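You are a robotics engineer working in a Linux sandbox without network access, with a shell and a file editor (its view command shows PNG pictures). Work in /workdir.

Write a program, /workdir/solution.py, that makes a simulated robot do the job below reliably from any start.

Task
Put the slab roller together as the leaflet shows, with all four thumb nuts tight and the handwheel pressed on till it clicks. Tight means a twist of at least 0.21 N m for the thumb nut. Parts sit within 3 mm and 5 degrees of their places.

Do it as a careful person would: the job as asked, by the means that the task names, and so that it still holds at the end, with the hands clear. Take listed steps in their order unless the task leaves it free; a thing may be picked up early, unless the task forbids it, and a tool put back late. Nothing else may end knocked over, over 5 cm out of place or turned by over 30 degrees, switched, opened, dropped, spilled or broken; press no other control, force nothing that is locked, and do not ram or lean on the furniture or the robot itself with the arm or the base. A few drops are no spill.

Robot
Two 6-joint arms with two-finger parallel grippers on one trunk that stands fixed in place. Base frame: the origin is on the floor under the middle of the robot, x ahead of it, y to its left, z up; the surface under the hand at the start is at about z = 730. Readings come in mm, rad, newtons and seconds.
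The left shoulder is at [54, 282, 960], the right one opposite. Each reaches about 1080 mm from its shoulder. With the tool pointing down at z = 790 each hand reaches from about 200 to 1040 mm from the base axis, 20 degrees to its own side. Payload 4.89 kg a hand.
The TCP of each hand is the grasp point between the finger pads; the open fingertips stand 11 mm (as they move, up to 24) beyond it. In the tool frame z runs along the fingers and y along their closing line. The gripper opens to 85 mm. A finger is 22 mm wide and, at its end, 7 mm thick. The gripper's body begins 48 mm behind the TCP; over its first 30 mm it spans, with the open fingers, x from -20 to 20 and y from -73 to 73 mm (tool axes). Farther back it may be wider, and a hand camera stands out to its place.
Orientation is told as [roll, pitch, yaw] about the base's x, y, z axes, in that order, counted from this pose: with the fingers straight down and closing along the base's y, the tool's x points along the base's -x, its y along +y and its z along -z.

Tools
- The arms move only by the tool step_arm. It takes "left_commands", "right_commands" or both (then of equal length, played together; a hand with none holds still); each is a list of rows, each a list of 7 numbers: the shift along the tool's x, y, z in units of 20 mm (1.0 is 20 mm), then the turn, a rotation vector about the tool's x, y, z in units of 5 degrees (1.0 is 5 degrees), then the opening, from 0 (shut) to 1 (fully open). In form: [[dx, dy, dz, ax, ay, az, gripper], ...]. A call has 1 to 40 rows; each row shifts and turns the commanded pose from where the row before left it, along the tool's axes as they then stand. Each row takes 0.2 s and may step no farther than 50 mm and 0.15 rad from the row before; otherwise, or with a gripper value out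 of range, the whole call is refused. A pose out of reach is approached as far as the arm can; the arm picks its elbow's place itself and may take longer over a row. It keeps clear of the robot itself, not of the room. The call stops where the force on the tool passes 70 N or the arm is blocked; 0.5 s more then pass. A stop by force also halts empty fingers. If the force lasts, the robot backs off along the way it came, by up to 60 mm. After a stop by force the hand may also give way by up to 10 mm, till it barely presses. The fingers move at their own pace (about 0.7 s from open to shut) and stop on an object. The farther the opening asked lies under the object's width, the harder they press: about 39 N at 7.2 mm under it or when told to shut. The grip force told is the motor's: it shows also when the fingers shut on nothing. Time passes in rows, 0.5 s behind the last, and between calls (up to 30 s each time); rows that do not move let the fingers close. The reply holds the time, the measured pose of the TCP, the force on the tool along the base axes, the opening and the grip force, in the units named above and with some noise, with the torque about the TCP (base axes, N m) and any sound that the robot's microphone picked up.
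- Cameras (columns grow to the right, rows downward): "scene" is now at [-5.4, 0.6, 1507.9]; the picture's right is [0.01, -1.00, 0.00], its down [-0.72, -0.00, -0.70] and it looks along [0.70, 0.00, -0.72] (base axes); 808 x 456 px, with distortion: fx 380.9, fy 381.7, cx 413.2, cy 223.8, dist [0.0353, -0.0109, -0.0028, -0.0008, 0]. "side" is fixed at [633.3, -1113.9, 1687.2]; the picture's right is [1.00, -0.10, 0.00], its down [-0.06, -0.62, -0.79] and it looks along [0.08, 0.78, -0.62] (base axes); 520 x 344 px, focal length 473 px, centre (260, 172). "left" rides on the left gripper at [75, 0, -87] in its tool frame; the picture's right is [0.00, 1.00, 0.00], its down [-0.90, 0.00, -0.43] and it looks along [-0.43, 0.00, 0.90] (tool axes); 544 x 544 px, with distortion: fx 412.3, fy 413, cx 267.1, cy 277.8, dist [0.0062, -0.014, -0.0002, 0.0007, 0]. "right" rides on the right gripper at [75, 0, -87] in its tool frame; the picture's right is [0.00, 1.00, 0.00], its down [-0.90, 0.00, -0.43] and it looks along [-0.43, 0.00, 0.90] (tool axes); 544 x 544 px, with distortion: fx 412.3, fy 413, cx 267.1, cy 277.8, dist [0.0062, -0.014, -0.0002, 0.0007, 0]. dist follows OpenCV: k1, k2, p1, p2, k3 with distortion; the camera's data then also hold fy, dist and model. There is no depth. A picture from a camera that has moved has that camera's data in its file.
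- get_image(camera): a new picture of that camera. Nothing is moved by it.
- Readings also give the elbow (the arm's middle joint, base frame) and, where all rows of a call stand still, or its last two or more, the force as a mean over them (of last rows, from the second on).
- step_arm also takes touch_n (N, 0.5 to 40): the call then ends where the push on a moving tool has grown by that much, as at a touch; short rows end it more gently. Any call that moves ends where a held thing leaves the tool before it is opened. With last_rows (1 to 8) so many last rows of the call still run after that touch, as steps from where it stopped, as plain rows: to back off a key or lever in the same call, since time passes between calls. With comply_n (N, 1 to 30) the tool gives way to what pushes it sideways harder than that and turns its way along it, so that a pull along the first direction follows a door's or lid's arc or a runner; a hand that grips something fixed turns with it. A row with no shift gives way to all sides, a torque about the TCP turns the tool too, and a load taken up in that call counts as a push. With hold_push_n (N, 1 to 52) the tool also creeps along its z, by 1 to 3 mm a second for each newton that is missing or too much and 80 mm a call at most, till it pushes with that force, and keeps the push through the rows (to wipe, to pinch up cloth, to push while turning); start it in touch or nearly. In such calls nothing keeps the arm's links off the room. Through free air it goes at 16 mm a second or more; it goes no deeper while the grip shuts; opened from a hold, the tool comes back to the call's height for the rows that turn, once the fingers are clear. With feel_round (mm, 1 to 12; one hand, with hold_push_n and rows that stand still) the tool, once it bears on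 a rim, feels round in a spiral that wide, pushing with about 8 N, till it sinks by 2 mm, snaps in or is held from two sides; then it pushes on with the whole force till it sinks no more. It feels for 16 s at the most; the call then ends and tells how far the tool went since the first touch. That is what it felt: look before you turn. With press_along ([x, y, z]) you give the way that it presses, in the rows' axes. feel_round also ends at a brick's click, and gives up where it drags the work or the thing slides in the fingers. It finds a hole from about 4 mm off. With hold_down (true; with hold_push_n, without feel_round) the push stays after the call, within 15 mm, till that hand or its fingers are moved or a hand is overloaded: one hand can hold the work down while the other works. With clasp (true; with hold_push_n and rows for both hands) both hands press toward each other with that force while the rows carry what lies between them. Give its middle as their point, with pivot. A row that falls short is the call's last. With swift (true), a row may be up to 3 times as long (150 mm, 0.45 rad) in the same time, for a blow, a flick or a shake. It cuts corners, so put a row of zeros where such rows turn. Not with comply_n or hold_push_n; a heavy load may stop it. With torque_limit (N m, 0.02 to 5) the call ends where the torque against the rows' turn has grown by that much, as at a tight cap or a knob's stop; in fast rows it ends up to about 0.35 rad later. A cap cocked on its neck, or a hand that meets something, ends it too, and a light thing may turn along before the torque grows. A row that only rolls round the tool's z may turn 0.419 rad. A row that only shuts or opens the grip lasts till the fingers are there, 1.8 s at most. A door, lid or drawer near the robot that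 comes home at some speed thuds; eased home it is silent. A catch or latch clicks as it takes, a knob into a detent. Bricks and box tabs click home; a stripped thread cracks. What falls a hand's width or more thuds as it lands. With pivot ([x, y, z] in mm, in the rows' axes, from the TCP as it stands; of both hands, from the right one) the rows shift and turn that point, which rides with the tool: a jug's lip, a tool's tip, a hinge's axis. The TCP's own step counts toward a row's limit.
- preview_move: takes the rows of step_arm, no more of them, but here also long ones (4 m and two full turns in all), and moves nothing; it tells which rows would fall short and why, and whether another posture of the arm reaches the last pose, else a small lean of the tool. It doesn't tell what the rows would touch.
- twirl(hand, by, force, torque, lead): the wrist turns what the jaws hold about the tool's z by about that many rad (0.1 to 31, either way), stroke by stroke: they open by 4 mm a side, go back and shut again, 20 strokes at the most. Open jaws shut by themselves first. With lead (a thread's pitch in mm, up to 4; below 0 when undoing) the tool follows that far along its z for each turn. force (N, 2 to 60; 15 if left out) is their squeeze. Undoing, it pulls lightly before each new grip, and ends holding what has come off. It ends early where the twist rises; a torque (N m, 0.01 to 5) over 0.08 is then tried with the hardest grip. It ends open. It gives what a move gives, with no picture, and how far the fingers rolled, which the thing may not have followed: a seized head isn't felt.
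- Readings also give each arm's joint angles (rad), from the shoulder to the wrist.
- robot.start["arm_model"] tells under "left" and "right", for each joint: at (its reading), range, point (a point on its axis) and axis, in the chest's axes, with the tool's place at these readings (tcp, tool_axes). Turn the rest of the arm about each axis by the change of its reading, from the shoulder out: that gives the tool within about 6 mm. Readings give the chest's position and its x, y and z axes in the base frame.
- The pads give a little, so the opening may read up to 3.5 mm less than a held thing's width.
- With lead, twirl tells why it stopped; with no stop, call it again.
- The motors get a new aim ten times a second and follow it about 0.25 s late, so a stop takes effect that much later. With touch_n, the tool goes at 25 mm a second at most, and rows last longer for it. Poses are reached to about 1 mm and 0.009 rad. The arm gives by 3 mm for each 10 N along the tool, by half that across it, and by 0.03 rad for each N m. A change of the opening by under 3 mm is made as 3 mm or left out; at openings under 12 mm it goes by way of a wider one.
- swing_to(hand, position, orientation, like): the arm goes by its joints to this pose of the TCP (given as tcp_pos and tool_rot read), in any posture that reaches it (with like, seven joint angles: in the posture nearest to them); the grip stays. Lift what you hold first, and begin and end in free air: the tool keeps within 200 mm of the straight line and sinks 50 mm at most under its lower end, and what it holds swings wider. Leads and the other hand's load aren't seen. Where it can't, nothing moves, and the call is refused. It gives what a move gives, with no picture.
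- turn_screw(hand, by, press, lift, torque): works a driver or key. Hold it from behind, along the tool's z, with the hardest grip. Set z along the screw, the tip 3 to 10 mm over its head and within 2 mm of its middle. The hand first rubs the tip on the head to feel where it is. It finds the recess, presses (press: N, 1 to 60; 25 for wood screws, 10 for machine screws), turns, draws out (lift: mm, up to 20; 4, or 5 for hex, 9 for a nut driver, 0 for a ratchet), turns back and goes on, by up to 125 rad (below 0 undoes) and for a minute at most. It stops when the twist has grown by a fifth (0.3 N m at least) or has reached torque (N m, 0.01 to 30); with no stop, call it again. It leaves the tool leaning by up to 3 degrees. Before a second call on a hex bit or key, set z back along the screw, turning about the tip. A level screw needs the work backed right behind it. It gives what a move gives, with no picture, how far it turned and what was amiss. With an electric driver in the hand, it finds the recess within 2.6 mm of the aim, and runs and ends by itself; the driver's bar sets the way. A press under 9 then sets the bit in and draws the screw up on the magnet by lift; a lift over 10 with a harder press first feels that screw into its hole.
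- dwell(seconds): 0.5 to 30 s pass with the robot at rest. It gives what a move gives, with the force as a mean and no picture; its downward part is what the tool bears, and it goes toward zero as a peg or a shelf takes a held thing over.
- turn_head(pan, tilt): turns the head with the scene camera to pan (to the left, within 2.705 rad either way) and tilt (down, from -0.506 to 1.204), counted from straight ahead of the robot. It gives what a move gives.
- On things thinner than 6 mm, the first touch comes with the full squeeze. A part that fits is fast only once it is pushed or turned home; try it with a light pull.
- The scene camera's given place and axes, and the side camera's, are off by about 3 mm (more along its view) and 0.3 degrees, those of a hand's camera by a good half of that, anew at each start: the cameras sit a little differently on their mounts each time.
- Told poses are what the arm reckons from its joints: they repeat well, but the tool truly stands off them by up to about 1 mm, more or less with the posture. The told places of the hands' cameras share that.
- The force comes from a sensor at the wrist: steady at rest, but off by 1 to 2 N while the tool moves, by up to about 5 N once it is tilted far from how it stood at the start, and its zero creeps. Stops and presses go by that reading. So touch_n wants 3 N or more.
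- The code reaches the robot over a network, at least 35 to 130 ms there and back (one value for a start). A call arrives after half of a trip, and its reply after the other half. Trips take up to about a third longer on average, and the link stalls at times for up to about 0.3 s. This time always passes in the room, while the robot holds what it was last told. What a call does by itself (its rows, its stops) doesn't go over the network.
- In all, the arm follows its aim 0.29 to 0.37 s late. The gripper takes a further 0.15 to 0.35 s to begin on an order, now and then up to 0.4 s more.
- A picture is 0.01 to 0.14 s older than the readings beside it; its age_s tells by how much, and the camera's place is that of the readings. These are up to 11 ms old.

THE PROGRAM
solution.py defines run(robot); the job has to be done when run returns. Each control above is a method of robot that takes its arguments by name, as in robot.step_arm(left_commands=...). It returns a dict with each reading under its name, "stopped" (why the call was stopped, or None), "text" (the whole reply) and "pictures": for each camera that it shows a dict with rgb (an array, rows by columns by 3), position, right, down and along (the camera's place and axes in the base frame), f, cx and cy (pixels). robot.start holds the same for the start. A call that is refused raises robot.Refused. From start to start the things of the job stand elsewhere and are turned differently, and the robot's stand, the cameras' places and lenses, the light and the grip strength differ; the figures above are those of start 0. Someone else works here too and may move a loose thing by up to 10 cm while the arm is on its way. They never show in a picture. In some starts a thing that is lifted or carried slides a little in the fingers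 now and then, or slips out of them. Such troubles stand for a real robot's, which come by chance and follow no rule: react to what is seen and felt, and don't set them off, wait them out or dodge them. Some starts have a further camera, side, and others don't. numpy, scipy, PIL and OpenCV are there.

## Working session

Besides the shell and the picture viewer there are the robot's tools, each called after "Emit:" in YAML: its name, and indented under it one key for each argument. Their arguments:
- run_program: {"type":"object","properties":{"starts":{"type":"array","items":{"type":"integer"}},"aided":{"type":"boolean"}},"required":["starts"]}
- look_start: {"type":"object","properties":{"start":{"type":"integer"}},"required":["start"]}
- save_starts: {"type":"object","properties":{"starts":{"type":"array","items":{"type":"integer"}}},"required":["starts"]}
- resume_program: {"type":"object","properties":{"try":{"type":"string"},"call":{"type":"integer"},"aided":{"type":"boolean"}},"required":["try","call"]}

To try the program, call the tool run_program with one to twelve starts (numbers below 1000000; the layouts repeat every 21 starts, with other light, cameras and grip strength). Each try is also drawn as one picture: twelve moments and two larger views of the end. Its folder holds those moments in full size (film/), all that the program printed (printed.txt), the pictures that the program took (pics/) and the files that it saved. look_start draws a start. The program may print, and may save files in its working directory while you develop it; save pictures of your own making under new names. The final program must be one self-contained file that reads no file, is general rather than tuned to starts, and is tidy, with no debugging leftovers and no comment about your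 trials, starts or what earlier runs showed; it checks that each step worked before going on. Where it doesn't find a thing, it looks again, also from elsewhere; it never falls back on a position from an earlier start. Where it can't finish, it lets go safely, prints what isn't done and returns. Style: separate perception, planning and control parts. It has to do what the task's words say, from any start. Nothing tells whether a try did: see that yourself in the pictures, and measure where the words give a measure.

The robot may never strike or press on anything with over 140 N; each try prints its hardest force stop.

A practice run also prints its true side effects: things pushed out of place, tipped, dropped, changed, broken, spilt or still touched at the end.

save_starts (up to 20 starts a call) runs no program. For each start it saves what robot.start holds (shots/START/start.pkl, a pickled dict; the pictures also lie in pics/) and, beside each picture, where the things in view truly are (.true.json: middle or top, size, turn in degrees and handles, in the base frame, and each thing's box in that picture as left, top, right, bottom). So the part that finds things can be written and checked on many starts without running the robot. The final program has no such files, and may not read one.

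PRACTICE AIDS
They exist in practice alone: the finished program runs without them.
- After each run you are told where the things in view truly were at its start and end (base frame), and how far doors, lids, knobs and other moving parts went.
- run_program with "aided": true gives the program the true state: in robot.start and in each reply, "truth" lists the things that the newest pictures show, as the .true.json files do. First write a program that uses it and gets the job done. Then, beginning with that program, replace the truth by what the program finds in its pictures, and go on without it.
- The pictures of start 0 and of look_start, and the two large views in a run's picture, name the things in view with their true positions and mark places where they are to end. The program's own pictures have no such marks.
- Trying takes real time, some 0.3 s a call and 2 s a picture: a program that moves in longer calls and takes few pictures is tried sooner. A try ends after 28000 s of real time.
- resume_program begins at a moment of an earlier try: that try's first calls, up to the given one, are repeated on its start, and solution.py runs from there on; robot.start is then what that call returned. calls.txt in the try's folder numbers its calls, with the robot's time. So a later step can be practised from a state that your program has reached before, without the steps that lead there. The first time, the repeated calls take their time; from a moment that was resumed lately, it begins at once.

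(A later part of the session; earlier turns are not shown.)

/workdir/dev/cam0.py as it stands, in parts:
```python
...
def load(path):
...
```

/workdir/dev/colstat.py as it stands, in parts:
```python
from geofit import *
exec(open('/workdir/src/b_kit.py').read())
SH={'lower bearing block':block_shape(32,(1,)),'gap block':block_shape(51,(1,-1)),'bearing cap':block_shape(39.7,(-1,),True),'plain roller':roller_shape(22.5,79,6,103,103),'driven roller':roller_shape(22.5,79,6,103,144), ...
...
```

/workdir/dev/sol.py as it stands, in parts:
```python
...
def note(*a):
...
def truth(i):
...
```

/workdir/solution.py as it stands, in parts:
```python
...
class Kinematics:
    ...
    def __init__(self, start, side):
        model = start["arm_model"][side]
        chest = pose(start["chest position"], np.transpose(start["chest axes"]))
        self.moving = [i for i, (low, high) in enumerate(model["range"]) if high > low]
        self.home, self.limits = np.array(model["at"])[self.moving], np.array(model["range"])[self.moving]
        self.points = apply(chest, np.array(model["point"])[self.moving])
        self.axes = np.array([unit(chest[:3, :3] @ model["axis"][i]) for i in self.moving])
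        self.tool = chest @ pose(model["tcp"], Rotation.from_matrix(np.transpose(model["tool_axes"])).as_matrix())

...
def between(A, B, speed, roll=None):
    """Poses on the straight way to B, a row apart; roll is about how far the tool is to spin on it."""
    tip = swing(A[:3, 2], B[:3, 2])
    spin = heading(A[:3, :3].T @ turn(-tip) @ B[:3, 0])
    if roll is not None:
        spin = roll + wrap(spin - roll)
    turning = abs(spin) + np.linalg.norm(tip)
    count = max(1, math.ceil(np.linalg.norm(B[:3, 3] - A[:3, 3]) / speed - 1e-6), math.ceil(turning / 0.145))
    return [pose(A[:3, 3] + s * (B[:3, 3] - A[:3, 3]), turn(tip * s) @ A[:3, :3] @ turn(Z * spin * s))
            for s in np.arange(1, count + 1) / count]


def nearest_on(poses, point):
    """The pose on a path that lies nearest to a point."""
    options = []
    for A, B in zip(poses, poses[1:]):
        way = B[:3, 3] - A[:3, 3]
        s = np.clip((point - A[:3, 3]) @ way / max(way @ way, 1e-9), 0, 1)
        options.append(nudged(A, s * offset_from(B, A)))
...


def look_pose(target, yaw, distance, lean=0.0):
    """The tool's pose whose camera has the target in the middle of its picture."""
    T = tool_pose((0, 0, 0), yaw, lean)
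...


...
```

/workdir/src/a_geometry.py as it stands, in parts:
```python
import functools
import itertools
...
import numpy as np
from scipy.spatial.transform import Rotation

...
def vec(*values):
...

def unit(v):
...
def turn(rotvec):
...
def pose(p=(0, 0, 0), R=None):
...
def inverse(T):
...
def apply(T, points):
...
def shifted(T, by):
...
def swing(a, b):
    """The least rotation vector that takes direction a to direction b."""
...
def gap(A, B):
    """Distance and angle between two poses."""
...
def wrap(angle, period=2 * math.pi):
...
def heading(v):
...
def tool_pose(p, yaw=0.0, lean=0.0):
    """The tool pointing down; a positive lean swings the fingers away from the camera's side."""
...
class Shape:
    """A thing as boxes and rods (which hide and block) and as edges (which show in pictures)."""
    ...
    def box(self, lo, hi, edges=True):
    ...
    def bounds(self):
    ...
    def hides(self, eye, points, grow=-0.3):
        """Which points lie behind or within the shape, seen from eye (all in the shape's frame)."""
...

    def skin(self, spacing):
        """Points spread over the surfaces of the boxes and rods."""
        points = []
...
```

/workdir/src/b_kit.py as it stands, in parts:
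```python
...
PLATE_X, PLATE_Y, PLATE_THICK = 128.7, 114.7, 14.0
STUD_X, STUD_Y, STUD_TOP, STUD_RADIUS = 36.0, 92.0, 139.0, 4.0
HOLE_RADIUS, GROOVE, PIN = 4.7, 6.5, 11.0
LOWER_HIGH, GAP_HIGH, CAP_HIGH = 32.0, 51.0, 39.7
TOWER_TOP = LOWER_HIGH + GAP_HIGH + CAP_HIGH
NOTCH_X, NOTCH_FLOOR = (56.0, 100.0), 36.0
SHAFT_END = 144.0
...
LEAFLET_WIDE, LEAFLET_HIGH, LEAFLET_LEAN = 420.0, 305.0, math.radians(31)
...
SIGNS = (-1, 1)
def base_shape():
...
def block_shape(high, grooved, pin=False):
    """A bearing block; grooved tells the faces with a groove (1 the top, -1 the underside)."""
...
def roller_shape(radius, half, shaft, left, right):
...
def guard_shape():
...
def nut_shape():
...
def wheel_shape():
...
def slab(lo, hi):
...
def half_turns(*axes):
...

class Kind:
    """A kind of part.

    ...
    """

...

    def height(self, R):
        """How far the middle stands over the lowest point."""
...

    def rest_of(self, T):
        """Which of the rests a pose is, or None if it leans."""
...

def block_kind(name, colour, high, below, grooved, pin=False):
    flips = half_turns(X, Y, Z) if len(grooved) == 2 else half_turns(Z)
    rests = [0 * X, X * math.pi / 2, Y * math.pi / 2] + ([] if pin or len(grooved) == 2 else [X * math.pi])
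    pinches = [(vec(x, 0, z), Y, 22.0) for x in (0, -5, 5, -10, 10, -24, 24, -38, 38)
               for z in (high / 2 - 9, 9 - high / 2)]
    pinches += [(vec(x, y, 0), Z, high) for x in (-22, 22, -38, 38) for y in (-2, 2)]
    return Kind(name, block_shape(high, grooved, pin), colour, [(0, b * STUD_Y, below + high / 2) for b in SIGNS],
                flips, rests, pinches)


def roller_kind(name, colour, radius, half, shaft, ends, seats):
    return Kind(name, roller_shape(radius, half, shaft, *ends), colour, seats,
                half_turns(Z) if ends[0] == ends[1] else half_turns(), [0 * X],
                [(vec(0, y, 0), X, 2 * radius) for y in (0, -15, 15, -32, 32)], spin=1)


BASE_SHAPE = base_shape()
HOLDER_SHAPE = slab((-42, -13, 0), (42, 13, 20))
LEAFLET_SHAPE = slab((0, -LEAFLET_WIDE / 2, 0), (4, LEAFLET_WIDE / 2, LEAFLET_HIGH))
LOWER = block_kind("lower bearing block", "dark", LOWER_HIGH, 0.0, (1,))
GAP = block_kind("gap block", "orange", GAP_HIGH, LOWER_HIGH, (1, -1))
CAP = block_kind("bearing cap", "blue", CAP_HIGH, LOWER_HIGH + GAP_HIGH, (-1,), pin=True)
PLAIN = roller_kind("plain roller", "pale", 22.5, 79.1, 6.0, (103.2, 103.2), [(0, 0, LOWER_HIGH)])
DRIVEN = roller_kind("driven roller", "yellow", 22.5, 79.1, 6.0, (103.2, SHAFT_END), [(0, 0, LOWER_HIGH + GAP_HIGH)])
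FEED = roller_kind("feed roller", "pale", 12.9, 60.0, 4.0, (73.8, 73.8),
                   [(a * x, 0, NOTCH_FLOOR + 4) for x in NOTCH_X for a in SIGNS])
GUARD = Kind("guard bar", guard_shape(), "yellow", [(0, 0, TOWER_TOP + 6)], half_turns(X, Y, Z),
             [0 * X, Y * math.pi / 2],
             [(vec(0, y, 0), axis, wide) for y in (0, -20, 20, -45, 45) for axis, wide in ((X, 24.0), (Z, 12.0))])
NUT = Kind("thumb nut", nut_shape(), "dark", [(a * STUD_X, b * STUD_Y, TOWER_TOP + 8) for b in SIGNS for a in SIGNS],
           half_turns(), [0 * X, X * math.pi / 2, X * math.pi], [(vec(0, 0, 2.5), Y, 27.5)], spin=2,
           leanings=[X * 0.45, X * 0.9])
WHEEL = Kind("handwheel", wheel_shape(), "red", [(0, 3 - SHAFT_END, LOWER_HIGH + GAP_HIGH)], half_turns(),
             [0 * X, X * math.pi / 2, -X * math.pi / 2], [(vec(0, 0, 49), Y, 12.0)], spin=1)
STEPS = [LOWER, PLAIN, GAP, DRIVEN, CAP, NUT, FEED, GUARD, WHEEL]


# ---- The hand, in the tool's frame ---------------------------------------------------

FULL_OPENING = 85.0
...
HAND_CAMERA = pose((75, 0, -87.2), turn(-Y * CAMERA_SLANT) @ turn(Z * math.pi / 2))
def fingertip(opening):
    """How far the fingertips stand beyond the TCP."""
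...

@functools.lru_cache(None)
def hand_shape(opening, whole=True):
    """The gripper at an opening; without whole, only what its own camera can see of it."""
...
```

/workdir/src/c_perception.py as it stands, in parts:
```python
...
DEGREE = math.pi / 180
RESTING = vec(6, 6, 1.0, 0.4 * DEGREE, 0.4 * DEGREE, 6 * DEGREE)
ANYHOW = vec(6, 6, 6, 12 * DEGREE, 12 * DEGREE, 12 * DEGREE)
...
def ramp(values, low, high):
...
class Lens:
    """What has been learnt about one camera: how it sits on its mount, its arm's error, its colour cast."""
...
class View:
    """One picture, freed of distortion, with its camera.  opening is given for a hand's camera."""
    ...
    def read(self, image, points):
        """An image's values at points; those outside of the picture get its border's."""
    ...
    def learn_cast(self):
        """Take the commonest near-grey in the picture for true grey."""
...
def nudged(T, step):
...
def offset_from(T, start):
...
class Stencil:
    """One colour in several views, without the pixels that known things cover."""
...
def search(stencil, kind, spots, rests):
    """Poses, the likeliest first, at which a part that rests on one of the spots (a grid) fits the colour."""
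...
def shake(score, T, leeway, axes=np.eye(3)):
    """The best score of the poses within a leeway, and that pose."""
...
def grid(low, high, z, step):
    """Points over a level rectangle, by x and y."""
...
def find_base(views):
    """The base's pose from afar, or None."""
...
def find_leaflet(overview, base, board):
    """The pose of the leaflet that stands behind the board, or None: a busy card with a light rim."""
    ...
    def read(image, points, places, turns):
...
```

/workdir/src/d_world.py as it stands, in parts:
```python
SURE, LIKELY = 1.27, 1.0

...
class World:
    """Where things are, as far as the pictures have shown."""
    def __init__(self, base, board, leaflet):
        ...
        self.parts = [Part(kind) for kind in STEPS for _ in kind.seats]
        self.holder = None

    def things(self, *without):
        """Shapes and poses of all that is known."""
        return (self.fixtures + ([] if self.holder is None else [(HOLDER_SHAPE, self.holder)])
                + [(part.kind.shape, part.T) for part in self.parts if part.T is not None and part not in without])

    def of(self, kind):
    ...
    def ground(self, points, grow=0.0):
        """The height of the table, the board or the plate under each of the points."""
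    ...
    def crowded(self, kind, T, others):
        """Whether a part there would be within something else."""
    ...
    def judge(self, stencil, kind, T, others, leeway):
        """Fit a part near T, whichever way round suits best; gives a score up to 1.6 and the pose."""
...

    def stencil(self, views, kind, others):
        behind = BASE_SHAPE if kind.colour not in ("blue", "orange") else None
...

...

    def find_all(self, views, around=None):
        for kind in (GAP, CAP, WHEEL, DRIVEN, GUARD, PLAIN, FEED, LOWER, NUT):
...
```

View /tmp/m.png

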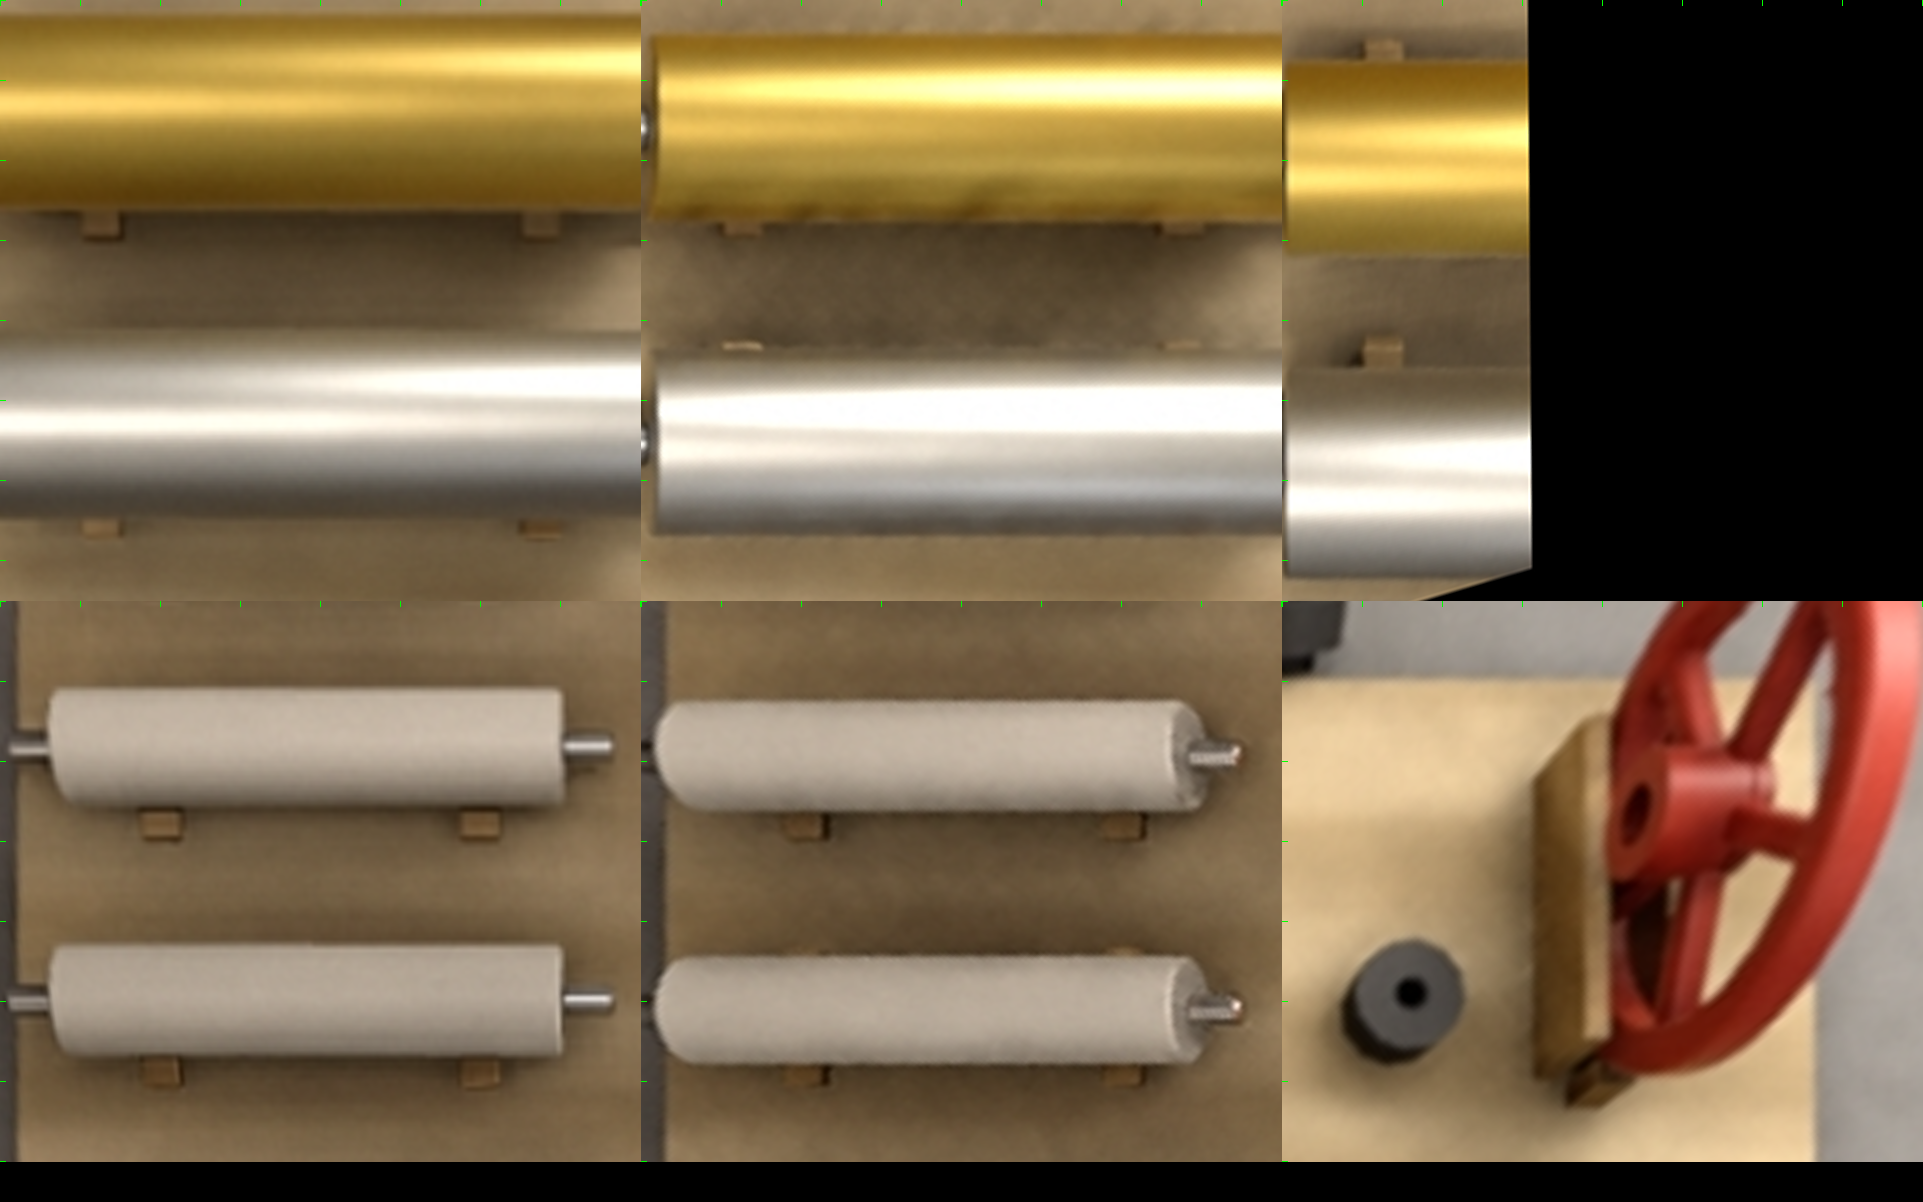

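```bash
cd /workdir; python3 - <<'E'
p='src/b_kit.py'; s=open(p).read()
i=s.index('class Kind:'); j=s.index('    def height(self')
s=s[:i]+'''def chocks(x, y):
    s = Shape()
    for a, b in itertools.product(SIGNS, SIGNS):
        s.box((a * (x - 7), b * y - 5, 0), (a * x, b * y + 5, 5))
    return s


class Kind:
    """A kind of part.

    flips are the turns that leave it as it was, and spin is the axis it is round about, if any.
    rests are the ways it can lie on a flat top: the usual one, then those ever farther from it.
    A pinch is a point between two faces, the direction across them, their distance and a cost;
    bites tell how far the fingertips may reach past that point.  From entry mm before its seat
    on, the part may touch the machine.  stand is what holds it on the board at first.
    """

    def __init__(self, name, shape, colour, seats, flips, rests, pinches, bites, entry, spin=None, leanings=(),
                 stand=None):
        self.name, self.shape, self.colour, self.spin, self.stand = name, shape, colour, spin, stand
        self.seats, self.flips, self.entry = [pose(seat) for seat in seats], flips, entry
        self.pinches, self.bites = pinches, bites
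        self.rests, self.leanings = [turn(rest) for rest in rests], [turn(rest) for rest in leanings]
        self.skin = shape.skin(4.0)
        self.reach = np.linalg.norm(self.skin, axis=1).max()

    def alike(self, T):
        """The poses that look the same as T."""
        spins = [np.eye(3)] if self.spin is None else [turn(np.eye(3)[self.spin] * a * math.pi / 12) for a in range(24)]
        return [T @ pose(R=flip @ spin) for flip in self.flips for spin in spins]

'''+s[j:]
i=s.index('def block_kind'); j=s.index('STEPS = ')
s=s[:i]+'''def block_kind(name, colour, high, below, grooved, pin=False):
    flips = half_turns(X, Y, Z) if len(grooved) == 2 else half_turns(Z)
    rests = [0 * X, Y * math.pi / 2, X * math.pi / 2] + ([] if pin or len(grooved) == 2 else [X * math.pi])
    pinches = [(vec(x, 0, z), Y, 22.0, abs(x) / 20) for x in (0, -5, 5, -10, 10, -22, 22, -38, 38)
               for z in (high / 2 - 10, 10 - high / 2)]
    pinches += [(vec(x, y, 0), Z, high, 1.0) for x in (-22, 22, -38, 38) for y in (-2, 2)]
    return Kind(name, block_shape(high, grooved, pin), colour, [(0, b * STUD_Y, below + high / 2) for b in SIGNS],
                flips, rests, pinches, (10, 4), STUD_TOP - below)


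def roller_kind(name, colour, radius, half, shaft, ends, seats, bites, stand):
    return Kind(name, roller_shape(radius, half, shaft, *ends), colour, seats,
                half_turns(Z) if ends[0] == ends[1] else half_turns(), [0 * X],
                [(vec(0, y, 0), X, 2 * radius, abs(y) / 15) for y in (0, -15, 15, -32, 32)], bites, radius + 6,
                spin=1, stand=stand)


BASE_SHAPE = base_shape()
LEAFLET_SHAPE = slab((0, -LEAFLET_WIDE / 2, 0), (4, LEAFLET_WIDE / 2, LEAFLET_HIGH))
LOWER = block_kind("lower bearing block", "dark", LOWER_HIGH, 0.0, (1,))
GAP = block_kind("gap block", "orange", GAP_HIGH, LOWER_HIGH, (1, -1))
CAP = block_kind("bearing cap", "blue", CAP_HIGH, LOWER_HIGH + GAP_HIGH, (-1,), pin=True)
PLAIN = roller_kind("plain roller", "pale", 22.5, 79.1, 6.0, (103.2, 103.2), [(0, 0, LOWER_HIGH)], (14, 8),
                    chocks(22, 55))
DRIVEN = roller_kind("driven roller", "yellow", 22.5, 79.1, 6.0, (103.2, SHAFT_END), [(0, 0, LOWER_HIGH + GAP_HIGH)],
                     (14, 8), chocks(22, 55))
FEED = roller_kind("feed roller", "pale", 12.9, 60.0, 4.0, (73.8, 73.8),
                   [(a * x, 0, NOTCH_FLOOR + 4) for x in NOTCH_X for a in SIGNS], (7, 4.5), chocks(16, 40))
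GUARD = Kind("guard bar", guard_shape(), "yellow", [(0, 0, TOWER_TOP + 6)], half_turns(X, Y, Z),
             [0 * X, Y * math.pi / 2],
             [(vec(0, y, 0), axis, wide, abs(y) / 20) for y in (0, -20, 20, -45, 45)
              for axis, wide in ((X, 24.0), (Z, 12.0))], (3, 0), PIN)
NUT = Kind("thumb nut", nut_shape(), "dark", [(a * STUD_X, b * STUD_Y, TOWER_TOP + 8) for b in SIGNS for a in SIGNS],
           half_turns(), [0 * X, X * math.pi / 2, X * math.pi], [(vec(0, 0, 2.5), Y, 27.5, 0.0)], (4.5, 1, -2),
           STUD_TOP - TOWER_TOP, spin=2, leanings=[X * 0.45, X * 0.9])
WHEEL = Kind("handwheel", wheel_shape(), "red", [(0, 3 - SHAFT_END, LOWER_HIGH + GAP_HIGH)], half_turns(),
             [0 * X, X * math.pi / 2, -X * math.pi / 2], [(vec(0, 0, 49), Y, 12.0, 0.0)], (22, 10), 21.0, spin=1,
             stand=slab((-43, -14, 0), (43, 14, 20)))
'''+s[j:]
open(p,'w').write(s)

p='src/a_geometry.py'; s=open(p).read()
s=s.replace('''    def skin(self, spacing):''','''    @functools.lru_cache(None)
    def skin(self, spacing):''')
open(p,'w').write(s)

p='src/d_world.py'; s=open(p).read()
s=s.replace("        self.holder = None\n","")
s=s.replace('''        return (self.fixtures + ([] if self.holder is None else [(HOLDER_SHAPE, self.holder)])
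                + [(part.kind.shape, part.T) for part in self.parts if part.T is not None and part not in without])
''','''        return self.fixtures + [(part.kind.shape, part.T) for part in self.parts
                                if part.T is not None and part not in without]

    def add_stands(self):
        """Take note of the chocks and the holder in which the round parts lie at first."""
        for part in self.parts:
            if part.kind.stand is not None and part.T is not None and part.kind.rest_of(part.T) == 0:
                foot = (*part.T[:2, 3], self.ground(part.T[:3, 3]))
                self.fixtures.append((part.kind.stand, pose(foot, turn(Z * (heading(part.T[:3, 1]) - math.pi / 2)))))
''')
i=s.index('    def stencil(self'); j=s.index('    def find_all')
s=s[:i]+'''    def examine(self, stencil, kind, T, others):
        """As judge, but where the fit is doubtful it also tries places and leanings nearby."""
        best = self.judge(stencil, kind, T, others, RESTING)
        if not HOPELESS < best[0] < SURE:
            return best
        T, scorer = best[1], stencil.scorer(kind, best[1])
        starts = [T] + [shifted(T, sign * 9 * T[:3, np.ptp(kind.skin, axis=0).argmax()]) for sign in SIGNS]
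        if kind.leanings:
            turned_ones = [shake(scorer, pose(T[:3, 3], turn(Z * yaw * math.pi / 4) @ rest), ANYHOW / 2)
                           for rest in kind.leanings + kind.rests[1:2] for yaw in range(8)]
            starts = [T] + [start for _, start in sorted(turned_ones, key=lambda option: -option[0])[:7]]
        for start in starts:
            if best[0] < SURE + 0.05:
                best = max(best, self.judge(stencil, kind, start, others, ANYHOW), key=lambda option: option[0])
        return best

    def stencil(self, views, kind, others):
        like_base = kind.colour in ("blue", "orange")
        return Stencil(views, kind.colour, [(shape, T) for shape, T in others if (shape is BASE_SHAPE and like_base)
                                            or (shape is not BASE_SHAPE and shape.bounds[1][2] > 5)])

    def find(self, views, kind, around=None):
        """Look for the missing parts of a kind, first in its usual way of lying."""
        missing, doubtful = [part for part in self.of(kind) if part.T is None], []
        stencil = self.stencil(views, kind, self.things()) if missing else None
        for rests in (kind.rests[:1], kind.rests[1:]):
            for T in search(stencil, kind, self.spots(around), rests)[:4 * len(missing) + 3] if missing else ():
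                others = self.things()
                if not missing or self.crowded(kind, T, others):
                    continue
                colour, T = shake(stencil.scorer(kind, T), T, RESTING * (1, 1, 0.3, 1, 1, 1))
                if colour < 0.3 or any(gap(kind.nearest(T, other), other) < (5, 0) and kind.leanings
                                       for _, other in doubtful):
                    continue
                score, T = self.examine(stencil, kind, T, others)
                note("find", kind.name, round(colour, 2), round(score, 2), apply(inverse(self.base), T[:3, 3]))
                if score < SURE:
                    doubtful.append((score, T))
                elif not self.crowded(kind, T, others):
                    missing.pop().T = T
        for score, T in sorted(doubtful, key=lambda option: -option[0]):
            if missing and score > LIKELY and not self.crowded(kind, T, self.things()):
                missing.pop().T = T

'''+s[j:]
s=s.replace("SURE, LIKELY = 1.27, 1.0","SURE, LIKELY, HOPELESS = 1.27, 1.0, 0.75")
s=s.replace("if colour < 0.3 or any(gap(kind.nearest(T, other), other) < (5, 0) and kind.leanings\n                                       for _, other in doubtful):","if colour < 0.3 or (kind.leanings and any(gap(T, other)[0] < 8 for _, other in doubtful)):")
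open(p,'w').write(s)
E
cat > src/e_planning.py <<'E'
# =====================================================================================
# Planning: which hand takes a part how, and by which way it gets there.
# =====================================================================================

MOST_LEAN = 52 * DEGREE
TIGHT, ROOMY, TRAVEL_ROOM = 1.5, 7.0, 16.0
LINK_RADIUS = 60.0

Grip = collections.namedtuple("Grip", "G width cost")  # G is the tool's pose in the part's frame
Stance = collections.namedtuple("Stance", "cost tool opening short")  # short: how far over its place a part is let go
Plan = collections.namedtuple("Plan", "cost arm part grip take put seat")


class Kinematics:
    """An arm's build, to tell beforehand which poses it reaches and where its links then are."""

    def __init__(self, start, side):
        model = start["arm_model"][side]
        chest = pose(start["chest position"], np.transpose(start["chest axes"]))
        moving = [i for i, (low, high) in enumerate(model["range"]) if high > low]
        points, axes = apply(chest, np.array(model["point"])[moving]), np.array(model["axis"])[moving] @ chest[:3, :3].T
        tool, across = chest @ pose(model["tcp"], np.transpose(model["tool_axes"])), axes[1]
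        self.shoulder, self.hand = points[0], (tool[:3, 3] - points[4]) @ tool[:3, 2]
        wrist = tool[:3, 3] - self.hand * tool[:3, 2]
        self.aside, self.link = (wrist - points[0]) @ across, (wrist - points[3]) @ unit(np.cross(across, tool[:3, 2]))
        self.upper, self.fore = (np.linalg.norm(np.cross(points[i + 1] - points[i], across)) for i in (1, 2))
        self.roll_limit = model["range"][-1][1] - 0.08
        self.roll_zero = (math.atan2(across @ tool[:3, 0], across @ tool[:3, 1])
                          - np.sign(axes[-1] @ tool[:3, 2]) * model["at"][-1])

    def _wrist(self, T):
        wrist = T[:3, 3] - self.hand * T[:3, 2]
        out = wrist - self.shoulder
        bearing = heading(out) - math.asin(self.aside / max(math.hypot(*out[:2]), abs(self.aside)))
        across = vec(-math.sin(bearing), math.cos(bearing), 0)
        sideways = vec(across[1] * T[2, 2], -across[0] * T[2, 2], across[0] * T[1, 2] - across[1] * T[0, 2])
        knuckle = wrist - self.link * unit(sideways)
        return wrist, knuckle, knuckle - self.aside * across, across

    def stretch(self, T):
        """How far the arm is stretched out at a pose: 1 is straight."""
        return np.linalg.norm(self._wrist(T)[2] - self.shoulder) / (self.upper + self.fore)

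    def roll(self, T):
        """How far the last joint has turned the tool about its z."""
        across = self._wrist(T)[3]
        return wrap(math.atan2(across @ T[:3, 0], across @ T[:3, 1]) - self.roll_zero)

    def reaches(self, T):
        return 0.3 < self.stretch(T) < 0.991 and abs(self.roll(T)) < self.roll_limit

    def pulled_in(self, T):
        """T, or the pose that the arm still reaches on the way from there to the shoulder."""
        inward = unit((self.shoulder - T[:3, 3]) * (1, 1, 0))
        for _ in range(8):
            excess = (self.stretch(T) - 0.9915) * (self.upper + self.fore)
            if excess < 0:
                break
            T = shifted(T, inward * (excess + 0.5))
        return T

    def links(self, T):
        """Middles of balls that cover the wrist and the near end of the forearm."""
        wrist, knuckle, end, across = self._wrist(T)
        span = min(np.linalg.norm(end - self.shoulder), self.upper + self.fore)
        bend = math.acos(np.clip((span ** 2 + self.fore ** 2 - self.upper ** 2) / (2 * span * self.fore), -1, 1))
        back = turn(across * bend) @ unit(self.shoulder - end)
        return np.array([wrist, (wrist + knuckle) / 2, knuckle, (knuckle + end) / 2, end, end + 80 * back,
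                         end + 160 * back])


class Room:
    """The obstacles as they stand."""

    def __init__(self, world, *without):
        self.world, self.things = world, world.things(*without)
        rim = slab((*world.board[0], -PLATE_THICK - 0.1), (*world.board[1], -PLATE_THICK)).points
        clouds = [apply(T, shape.skin(8.0 if shape is LEAFLET_SHAPE else 4.0)) for shape, T in self.things]
        points = np.vstack(clouds + [apply(world.base, rim)])
        inner = (points[:, 2] < world.ground(points, -3.0) + 0.5)
        self.points = points[~inner].astype(np.float32)
        self.tree = cKDTree(self.points)

    def clearance(self, shape, T, enough):
        """The distance of a shape from everything else, told up to enough."""
        corners = apply(T, shape.corners)
        nearest = min(enough, (corners[:, 2] - self.world.ground(corners)).min())
        if nearest > 0:
            low, high = corners.min(0) - enough, corners.max(0) + enough
            points = self.points[self.points[:, 2] > low[2]]
            for axis in range(2):
                points = points[(points[:, axis] > low[axis]) & (points[:, axis] < high[axis])]
            points = apply(inverse(T), points)
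            points = points[((points > shape.bounds[0] - enough) & (points < shape.bounds[1] + enough)).all(1)]
            if len(points):
                nearest = min(nearest, shape.distance(points).min())
        return nearest

    def arm_clearance(self, arm, T, opening, enough):
        links = arm.kinematics.links(T)
        apart = np.minimum(self.tree.query(links, distance_upper_bound=LINK_RADIUS + enough)[0],
                           links[:, 2] - self.world.ground(links)).min() - LINK_RADIUS
        return apart if apart < 0 else min(apart, self.clearance(hand_shape(round(opening)), T, enough))

    def in_sight(self, eye, points):
        """The share of the points that nothing hides from eye."""
        hidden = np.zeros(len(points), bool)
        for shape, T in self.things:
            hidden |= shape.hides(apply(inverse(T), eye), apply(inverse(T), points))
        return 1 - hidden.mean()

    def free_spots(self, radius):
        """Points on the board around which it is bare for a radius, and by how much more."""
        world = self.world
        spots = apply(world.base, grid(world.board[0] + radius, world.board[1] - radius, -PLATE_THICK, 15))
        spots = spots.reshape(-1, 3)
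        spots = spots[world.ground(spots) < spots[:, 2] + 1]
        standing = self.points[self.points[:, 2] > spots[0, 2] + 1]
        spare = cKDTree(standing[:, :2]).query(spots[:, :2])[0] - radius
        return spots[spare > 0], spare[spare > 0]


def lean_of(T):
    return math.acos(np.clip(-T[2, 2], -1, 1))


@functools.lru_cache(None)
def grips_of(kind):
    """All ways to hold a part, the best first."""
    grips = []
    for (point, across, width, cost), sign, step, bite in itertools.product(kind.pinches, SIGNS, range(24), kind.bites):
        along = turn(across * step * math.pi / 12) @ (-Z if abs(across[2]) < 0.5 else Y)
        if kind is WHEEL and along[2] > -0.7:
            continue
        if kind.spin is not None and (sign < 0 if kind is NUT else along[2] > 0 and kind is not WHEEL):
            continue
        R = np.c_[np.cross(sign * across, along), sign * across, along]
        G = pose(point - along * (fingertip(width) - bite), R)
        palm = apply(inverse(G), kind.skin)
        if not ((palm[:, 2] < -44) & (np.abs(palm[:, 0]) < 23)).any() and palm[:, 2].min() > -78:
            grips.append(Grip(G, width, cost + 0.5 * kind.bites.index(bite)))
    return sorted(grips, key=lambda grip: grip.cost)


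def stance_costs(arm, tools):
    """What speaks against each tool pose before obstacles are looked at; those out of question are left out."""
    options, now = [], arm.kinematics.roll(arm.tcp)
    for T in tools:
        if lean_of(T) < MOST_LEAN and arm.kinematics.reaches(T):
            options.append(((lean_of(T) / (30 * DEGREE)) ** 2 + float(ramp(arm.kinematics.stretch(T), 0.96, 0.99))
                            + 0.08 * abs(arm.kinematics.roll(T) - now), T))
    return sorted(options, key=lambda option: option[0])


def best_stance(room, arm, grip, options, spares, shorts, worst):
    """The best of the options at which the fingers can open and shut, if it costs less than worst."""
    best = None
    for (cost, T), short in sorted(itertools.product(options, shorts), key=lambda pair: pair[0][0] + pair[1] / 12):
        cost += short / 12
        if cost >= worst:
            break
        T = shifted(T, Z * short)
        apart = room.arm_clearance(arm, T, grip.width, ROOMY)
        for index, spare in enumerate(spares if apart > TIGHT else ()):
            opening = min(grip.width + spare, FULL_OPENING)
            least = min(apart, room.clearance(hand_shape(round(opening)), T, ROOMY))
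            total = cost + 0.5 * index + 2.5 * float(ramp(least, ROOMY, TIGHT)) ** 2
            if least > TIGHT and total < worst and room.clearance(hand_shape(round(opening)), shifted(T, Z * 25),
                                                                  ROOMY) > TIGHT:
                best, worst = Stance(total, T, opening, short), total
            if least >= apart:
                break
    return best


def best_plan(world, arms, parts, puts_of, shorts, seat=None, worst=12.0):
    """The cheapest way to take one of the parts and put it down at one of puts_of(arm, part, grip)."""
    best, rooms, options = None, {part: Room(world, part) for part in parts}, []
    for part in parts:
        poses = np.array(part.kind.alike(part.T) if part.kind.spin is not None else [part.T])
        for arm, grip in itertools.product(arms, grips_of(part.kind)):
            tools = poses @ grip.G
            takes = stance_costs(arm, tools[tools[:, 2, 2] < -math.cos(MOST_LEAN)])
            takes = [(cost, T) for cost, T in takes if arm.kinematics.reaches(shifted(T, Z * 25))]
            if takes:
                far = np.linalg.norm(part.T[:2, 3] - arm.kinematics.shoulder[:2]) / 1000
                options.append((grip.cost + far + 0.3 * arm.parked, takes, part, arm, grip))
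    for cost, takes, part, arm, grip in sorted(options, key=lambda option: option[0] + option[1][0][0]):
        if cost + takes[0][0] >= worst:
            break
        puts = puts_of(arm, part, grip)
        if puts:
            take = best_stance(rooms[part], arm, grip, takes, (14, 9, 6), (0,), worst - cost - puts[0][0])
            put = take and best_stance(rooms[part], arm, grip, puts, (8, 4), shorts, worst - cost - take.cost)
            if put:
                worst = cost + take.cost + put.cost
                best = Plan(worst, arm, part, grip, take, put, seat)
    return best


def seat_options(world, arm, kind, grip, seat):
    """The tool poses, with their costs, that bring a part into its seat."""
    tools = np.array(kind.alike(world.base @ seat)) @ grip.G
    tools = tools[tools[:, 2, 2] < -math.cos(2 * DEGREE if kind is NUT else 40 * DEGREE)]
    return [(cost, T) for cost, T in stance_costs(arm, tools)
            if arm.kinematics.reaches(shifted(T, way_in(world, kind) * -(kind.entry + 12)))]


def way_in(world, kind):
    return world.base[:3, 1] if kind is WHEEL else -Z


def plan_seating(world, arms, parts, seat):
    """A plan that takes one of the parts straight to a seat, or None."""
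    shorts = range(0, 29, 4) if parts[0].kind in (LOWER, GAP) else (0,)
    return best_plan(world, arms, parts, lambda arm, part, grip: seat_options(world, arm, part.kind, grip, seat),
                     shorts, seat)


def resting_places(world, arms, part, seat, count=5):
    """A few bare spots on the board, from which a hand that reaches the seat can take the part."""
    kind = part.kind
    able = [arm for arm in arms if any(seat_options(world, arm, kind, grip, seat) for grip in grips_of(kind))] or arms
    spots, spare = Room(world, part).free_spots(0.8 * kind.reach + 8)
    near = part.T[:3, 3] if part.T is not None else world.base[:3, 3]
    costs = np.linalg.norm(spots - near, axis=1) / 400 + 1.5 * ramp(spare, 55, 0)
    costs += [20 * max(0, min(arm.kinematics.stretch(tool_pose(spot + Z * 100)) for arm in able) - 0.94)
              for spot in spots]
    chosen = []
    for i in np.argsort(costs):
        if len(chosen) < count and all(np.linalg.norm(spots[i] - spot) > 60 for _, spot in chosen):
            chosen.append((costs[i], spots[i]))
    return chosen


def resting_options(arm, kind, grip, places, now):
    """The tool poses, with their costs, that lay a part down a step nearer to its usual way of lying."""
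    options = []
    for index, rest in enumerate(kind.rests[:2 if now is None or now > 1 else 1]):
        turns = np.array([T[:3, :3] for T in kind.alike(pose(R=rest))]) @ grip.G[:3, :3]
        R = turns[turns[:, 2, 2].argmin()] @ grip.G[:3, :3].T
        if (R @ grip.G[:3, 2])[2] < -math.cos(MOST_LEAN):
            for cost, spot in places:
                tools = [pose(spot + Z * kind.height(R), turn(Z * yaw * math.pi / 6) @ R) @ grip.G for yaw in range(12)]
                options += [(cost + 3 * index + more, T) for more, T in stance_costs(arm, tools)]
    return sorted(options, key=lambda option: option[0])


def plan_resting(world, arms, parts, seat):
    """A plan that lays one of the parts down where and how it is better to take, or None."""
    places = {part: resting_places(world, arms, part, seat) for part in parts}
    return best_plan(world, arms, parts, lambda arm, part, grip: resting_options(
        arm, part.kind, grip, places[part], part.kind.rest_of(part.T)), (0, 2.5, 5), worst=20.0)


def between(A, B, speed, roll=None):
    """Poses on the straight way to B, a row apart; roll is about how far the tool is to spin on it."""
    tip = swing(A[:3, 2], B[:3, 2])
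    spin = heading(A[:3, :3].T @ turn(-tip) @ B[:3, 0])
    if roll is not None:
        spin = roll + wrap(spin - roll)
    turning = math.hypot(spin, np.linalg.norm(tip))
    count = max(1, math.ceil(np.linalg.norm(B[:3, 3] - A[:3, 3]) / speed - 1e-6), math.ceil(turning / 0.145))
    return [pose(A[:3, 3] + s * (B[:3, 3] - A[:3, 3]), turn(tip * s) @ A[:3, :3] @ turn(Z * spin * s))
            for s in np.arange(1, count + 1) / count]


def nearest_on(poses, point):
    """The pose on a path that lies nearest to a point."""
    options = []
    for A, B in zip(poses, poses[1:]):
        way = B[:3, 3] - A[:3, 3]
        s = np.clip((point - A[:3, 3]) @ way / max(way @ way, 1e-9), 0, 1)
        options.append(nudged(A, s * offset_from(B, A)))
    return min(options, key=lambda T: np.linalg.norm(T[:3, 3] - point))


def plan_route(room, arm, start, goal, opening, load, speed):
    """The lowest clear way up, across and down to a goal, as poses a row apart, or None.

    load is the shape that the hand holds and its pose in the tool's frame, or None.
    """
    def apart(T):
        nearest = room.arm_clearance(arm, T, opening, TRAVEL_ROOM)
        return nearest if load is None else min(nearest, room.clearance(load[0], T @ load[1], TRAVEL_ROOM))

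    def leg(A, B, step, roll=None):
        return [kinematics.pulled_in(T) for T in between(A, B, step, roll)]

    def upright_leg_is_clear(end, top):
        least = min(apart(end), ROOMY) - 0.7
        return all(apart(T) > (least if np.linalg.norm((T - end)[:2, 3]) < 0.5 else min(least + 3, ROOMY))
                   for T in leg(end, top, 20.0))

    kinematics = arm.kinematics
    roll = kinematics.roll(goal) - kinematics.roll(start)
    low, high = sorted((start[2, 3], goal[2, 3]))
    for level in np.arange(low, max(high, room.world.base[2, 3] + 340) + 25, 25):
        tops = [shifted(T, Z * max(0, level - T[2, 3])) for T in (start, goal)]
        if (all(apart(T) > TRAVEL_ROOM - 0.1 for T in [kinematics.pulled_in(tops[0])] + leg(*tops, 24.0, roll))
                and all(upright_leg_is_clear(end, top) for end, top in zip((start, goal), tops) if top[2, 3] > end[2, 3])):
            return ((leg(start, tops[0], speed) if level > start[2, 3] else []) + leg(*tops, speed, roll)
                    + (leg(tops[1], goal, speed) if level > goal[2, 3] else []))
    return None


def look_pose(target, yaw, distance, lean=0.0):
    """The tool's pose whose camera has the target in the middle of its picture."""
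    T = tool_pose((0, 0, 0), yaw, lean)
    return shifted(T, target - apply(T @ HAND_CAMERA, Z * distance))


def plan_look(room, arm, points, wanted, opening=FULL_OPENING, unlike=()):
    """A pose like the wanted one, in reach and in the clear, from which the camera sees the points, or None.

    Its line of sight differs from those of the poses in unlike.
    """
    target = points.mean(0)
    distance = np.linalg.norm(apply(wanted, HAND_CAMERA[:3, 3]) - target)
    options = [wanted] + [look_pose(target, yaw * math.pi / 6, distance + more, lean * DEGREE)
                          for yaw in range(12) for lean in (-35, -18, 0, 18) for more in (0, 50, 110)]
    best, worst = None, np.inf
    for cost, T in sorted(((gap(T, wanted)[0] / 150 + gap(T, wanted)[1], T) for T in options), key=lambda o: o[0]):
        if cost >= worst:
            break
        sight = unit(apply(T, HAND_CAMERA[:3, 3]) - target)
        if (arm.kinematics.reaches(T) and room.arm_clearance(arm, T, opening, TRAVEL_ROOM) > (ROOMY if T is wanted else 15)
                and all(sight @ unit(apply(other, HAND_CAMERA[:3, 3]) - target) < 0.88 for other in unlike)):
            cost += 8 * max(0, 0.8 - room.in_sight(apply(T, HAND_CAMERA[:3, 3]), points))
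            if cost < worst:
                best, worst = T, cost
    return best


E
sed -i 's/^import functools/import collections\nimport functools/; s/^from scipy.spatial.transform/from scipy.spatial import cKDTree\nfrom scipy.spatial.transform/' src/a_geometry.py
cat > dev/t_plan.py <<'E'
from sol import *
class FakeArm:
    def __init__(s,start,side):
        s.side=side; s.kinematics=Kinematics(start,side); s.parked=False; s.tcp=tool_pose((380,540 if side=='left' else -540,1080))
def world_of(i):
    tr,b=truth(i); s=pickle.load(open(f'/workdir/shots/{i}/start.pkl','rb')); B=pose(b); bd=np.array([[-194.5,-427],[154,451.3]])
    v=View(s['pictures']['scene'],Lens()); v.learn_cast(); v.lens.offset=b-find_base([v])[:3,3]
    W=World(B,bd,find_leaflet(v,B,bd))
    for k,T,t in tr:
        if k is NUT and t['tilt']: T=pose(T[:3,3],turn(Y*math.radians(t['tilt'])))
        [p for p in W.of(k) if p.T is None][0].T=T
    W.of(WHEEL)[0].T=pose(b+(86.5,-366,41)); W.of(NUT)[3].T=pose(b+(10,-330+200,0)*0+(200,-330,-18)) if 0 else pose(b+(240,-350,-18))
    W.add_stands()
    return W,[FakeArm(s,'left'),FakeArm(s,'right')]
if __name__=='__main__':
  for i in map(int,sys.argv[1:]):
    W,arms=world_of(i); print('start',i,W.base[:2,3].round()); t00=time.time()
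    for kind in STEPS:
        for seat in kind.seats:
            for n in range(4):
                t0=time.time(); parts=[p for p in W.of(kind) if p.seat is None]
                P=plan_seating(W,arms,parts,seat)
                if P is None or P.cost>7: P=plan_resting(W,arms,parts,seat) or P
                if P is None: print('  NO PLAN',kind.name,seat[:3,3]); parts[0].seat=seat; parts[0].T=W.base@seat; break
                g=P.grip; room=Room(W,P.part); hover=shifted(P.put.tool,-way_in(W,kind)*((kind.entry+12-P.put.short) if P.seat is not None else 20))
                R=plan_route(room,P.arm,shifted(P.take.tool,Z*25),hover,g.width,(kind.shape,inverse(g.G)),40)
                if os.environ.get('V') or P.cost>3.5 or P.seat is None or R is None:
                  print(f'  {kind.name[:9]:9} {"seat" if P.seat is not None else "REST"} {P.arm.side[0]} c{P.cost:.1f} g{g.cost:.1f} take {P.take.cost:.1f} l{lean_of(P.take.tool)/DEGREE:.0f} o{P.take.opening-g.width:.0f} put {P.put.cost:.1f} l{lean_of(P.put.tool)/DEGREE:.0f} s{P.put.short} from {(P.part.T[:2,3]-W.base[:2,3]).round()} to {((P.put.tool@inverse(g.G))[:2,3]-W.base[:2,3]).round()} route {R and (len(R),round(max(T[2,3] for T in R)))} {time.time()-t0:.1f}s')
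                P.part.T=shifted(P.put.tool,-Z*P.put.short)@inverse(g.G); P.part.seat=P.seat; P.arm.tcp=P.put.tool
                if P.seat is not None: break
    print('  total %.0f s'%(time.time()-t00))
E
cd dev; V=1 python3 t_plan.py 1 12
```

```text
start 1 [658.  63.]
  lower bea seat l c2.9 g0.5 take 0.1 l0 o14 put 1.8 l0 s20 from [-140.  145.] to [  0. -92.] route (12, 959) 6.7s
  lower bea REST l c4.7 g1.6 take 1.0 l0 o9 put 1.5 l0 s0 from [ 25. 160.] to [-114.  239.] route (8, 854) 6.3s
  lower bea seat l c2.7 g0.5 take 0.0 l0 o14 put 1.7 l0 s20 from [-114.  239.] to [ 0. 92.] route (10, 959) 4.8s
  plain rol seat r c0.6 g0.0 take 0.0 l0 o14 put 0.0 l0 s0 from [-149. -260.] to [0. 0.] route (15, 947) 0.4s
  gap block seat l c0.7 g0.0 take 0.0 l0 o14 put 0.0 l0 s0 from [  3. 210.] to [  0. -92.] route (13, 972) 0.6s
  gap block seat l c0.7 g0.0 take 0.1 l0 o14 put 0.0 l0 s0 from [-168.  -26.] to [ 0. 92.] route (16, 972) 0.2s
  driven ro seat r c0.6 g0.0 take 0.0 l0 o14 put 0.0 l0 s0 from [ -74. -260.] to [0. 0.] route (13, 947) 0.2s
  bearing c seat l c2.3 g0.5 take 0.1 l0 o14 put 1.2 l0 s0 from [-194.  231.] to [  0. -92.] route (18, 967) 1.9s
  bearing c seat l c2.4 g0.5 take 0.0 l0 o14 put 1.2 l0 s0 from [ 25. 266.] to [ 0. 92.] route (10, 967) 0.6s
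  thumb nut seat r c1.0 g0.0 take 0.1 l0 o14 put 0.1 l0 s0 from [ 115. -313.] to [-36. -92.] route (16, 947) 0.6s
  thumb nut seat r c0.9 g0.0 take 0.1 l0 o14 put 0.0 l0 s0 from [ 240. -350.] to [ 36. -92.] route (15, 960) 0.4s
  thumb nut seat r c1.0 g0.0 take 0.1 l0 o14 put 0.0 l0 s0 from [202. -85.] to [-36.  92.] route (14, 960) 0.4s
  thumb nut REST r c2.4 g1.0 take 0.2 l10 o14 put 0.4 l15 s0 from [ 166. -178.] to [ 126. -196.] route (6, 819) 0.8s
  thumb nut seat r c0.9 g0.0 take 0.1 l0 o14 put 0.0 l0 s0 from [ 126. -196.] to [36. 92.] route (13, 947) 0.3s
  feed roll seat l c1.7 g0.0 take 0.2 l0 o14 put 1.1 l30 s0 from [-144.  374.] to [-56.   0.] route (29, 947) 2.5s
  feed roll seat l c1.7 g0.0 take 0.1 l0 o14 put 1.0 l30 s0 from [-82. 374.] to [56.  0.] route (18, 947) 1.9s
  feed roll seat l c1.7 g0.0 take 0.1 l0 o14 put 1.0 l30 s0 from [-20. 374.] to [-100.    0.] route (17, 947) 1.4s
  feed roll seat l c2.0 g0.5 take 0.1 l0 o14 put 0.8 l15 s0 from [ 42. 374.] to [100.   0.] route (16, 925) 0.8s
  guard bar seat r c1.4 g0.5 take 0.2 l0 o14 put 0.1 l0 s0 from [  -8. -268.] to [0. 0.] route (12, 947) 0.2s
  handwheel seat r c1.0 g0.0 take 0.2 l0 o14 put 0.1 l0 s0 from [  86. -366.] to [   0. -141.] route (9, 922) 0.2s
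  total 31 s
start 12 [808.  13.]
  lower bea seat l c4.3 g1.1 take 0.3 l15 o14 put 2.1 l15 s20 from [ 17. 180.] to [  0. -92.] route (12, 953) 6.3s
  lower bea seat l c3.1 g0.5 take 0.2 l0 o14 put 1.7 l0 s20 from [-97. 248.] to [ 0. 92.] route (10, 959) 2.1s
  plain rol seat r c0.7 g0.0 take 0.1 l0 o14 put 0.0 l0 s0 from [-149. -260.] to [0. 0.] route (15, 947) 0.3s
  gap block seat r c1.0 g0.0 take 0.0 l0 o14 put 0.1 l0 s0 from [-194.  228.] to [  0. -92.] route (17, 972) 0.4s
  gap block seat l c1.0 g0.0 take 0.1 l0 o14 put 0.0 l0 s0 from [115. 402.] to [ 0. 92.] route (14, 972) 0.2s
  driven ro seat r c0.9 g0.0 take 0.1 l0 o14 put 0.1 l0 s0 from [ -74. -259.] to [0. 0.] route (13, 947) 0.2s
  bearing c seat l c2.6 g1.0 take 0.3 l15 o14 put 0.6 l15 s0 from [-112.  199.] to [  0. -92.] route (13, 967) 1.0s
  bearing c seat l c2.5 g0.5 take 0.0 l0 o14 put 1.2 l0 s0 from [ 25. 266.] to [ 0. 92.] route (10, 967) 0.5s
  thumb nut seat r c1.1 g0.0 take 0.1 l0 o14 put 0.1 l0 s0 from [ 115. -306.] to [-36. -92.] route (13, 947) 0.4s
  thumb nut REST r c2.8 g0.5 take 0.7 l15 o14 put 0.6 l15 s0 from [ 185. -183.] to [  81. -196.] route (17, 863) 0.7s
  thumb nut seat r c1.1 g0.0 take 0.1 l0 o14 put 0.1 l0 s0 from [  81. -196.] to [ 36. -92.] route (16, 947) 0.3s
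  thumb nut REST r c4.4 g1.0 take 1.0 l30 o14 put 1.4 l30 s0 from [ 240. -350.] to [  96. -271.] route (9, 863) 0.7s
  thumb nut seat r c1.5 g0.0 take 0.1 l0 o14 put 0.6 l0 s0 from [  96. -271.] to [-36.  92.] route (15, 947) 0.2s
  thumb nut REST l c5.3 g1.0 take 1.8 l30 o14 put 1.4 l30 s0 from [197.  68.] to [ 81. 194.] route (12, 863) 0.4s
  thumb nut seat l c0.9 g0.0 take 0.1 l0 o14 put 0.0 l0 s0 from [ 81. 194.] to [36. 92.] route (8, 947) 0.1s
  feed roll seat l c1.9 g0.0 take 0.2 l0 o14 put 1.1 l30 s0 from [-144.  374.] to [-56.   0.] route (29, 947) 2.4s
  feed roll REST l c1.8 g0.0 take 0.1 l0 o14 put 1.0 l0 s0 from [-82. 374.] to [-112.  225.] route (4, 796) 15.3s
  feed roll REST l c1.4 g0.0 take 0.1 l0 o14 put 0.6 l0 s0 from [-112.  225.] to [-112.  225.] route (1, 792) 18.6s
  feed roll REST l c1.4 g0.0 take 0.1 l0 o14 put 0.6 l0 s0 from [-112.  225.] to [-112.  225.] route (1, 792) 19.8s
  feed roll REST l c1.4 g0.0 take 0.1 l0 o14 put 0.6 l0 s0 from [-112.  225.] to [-112.  225.] route (1, 792) 21.4s
  feed roll seat l c1.8 g0.0 take 0.1 l0 o14 put 1.0 l30 s0 from [-112.  225.] to [-100.    0.] route (9, 872) 1.9s
  feed roll seat l c3.7 g1.5 take 0.4 l15 o14 put 1.0 l15 s0 from [-20. 374.] to [100.  -0.] route (17, 949) 3.4s
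  guard bar seat r c1.5 g0.5 take 0.2 l0 o14 put 0.1 l0 s0 from [  -8. -268.] to [0. 0.] route (12, 947) 0.2s
  handwheel seat r c1.1 g0.0 take 0.2 l0 o14 put 0.1 l0 s0 from [  86. -366.] to [   0. -141.] route (9, 922) 0.2s
  total 97 s
```

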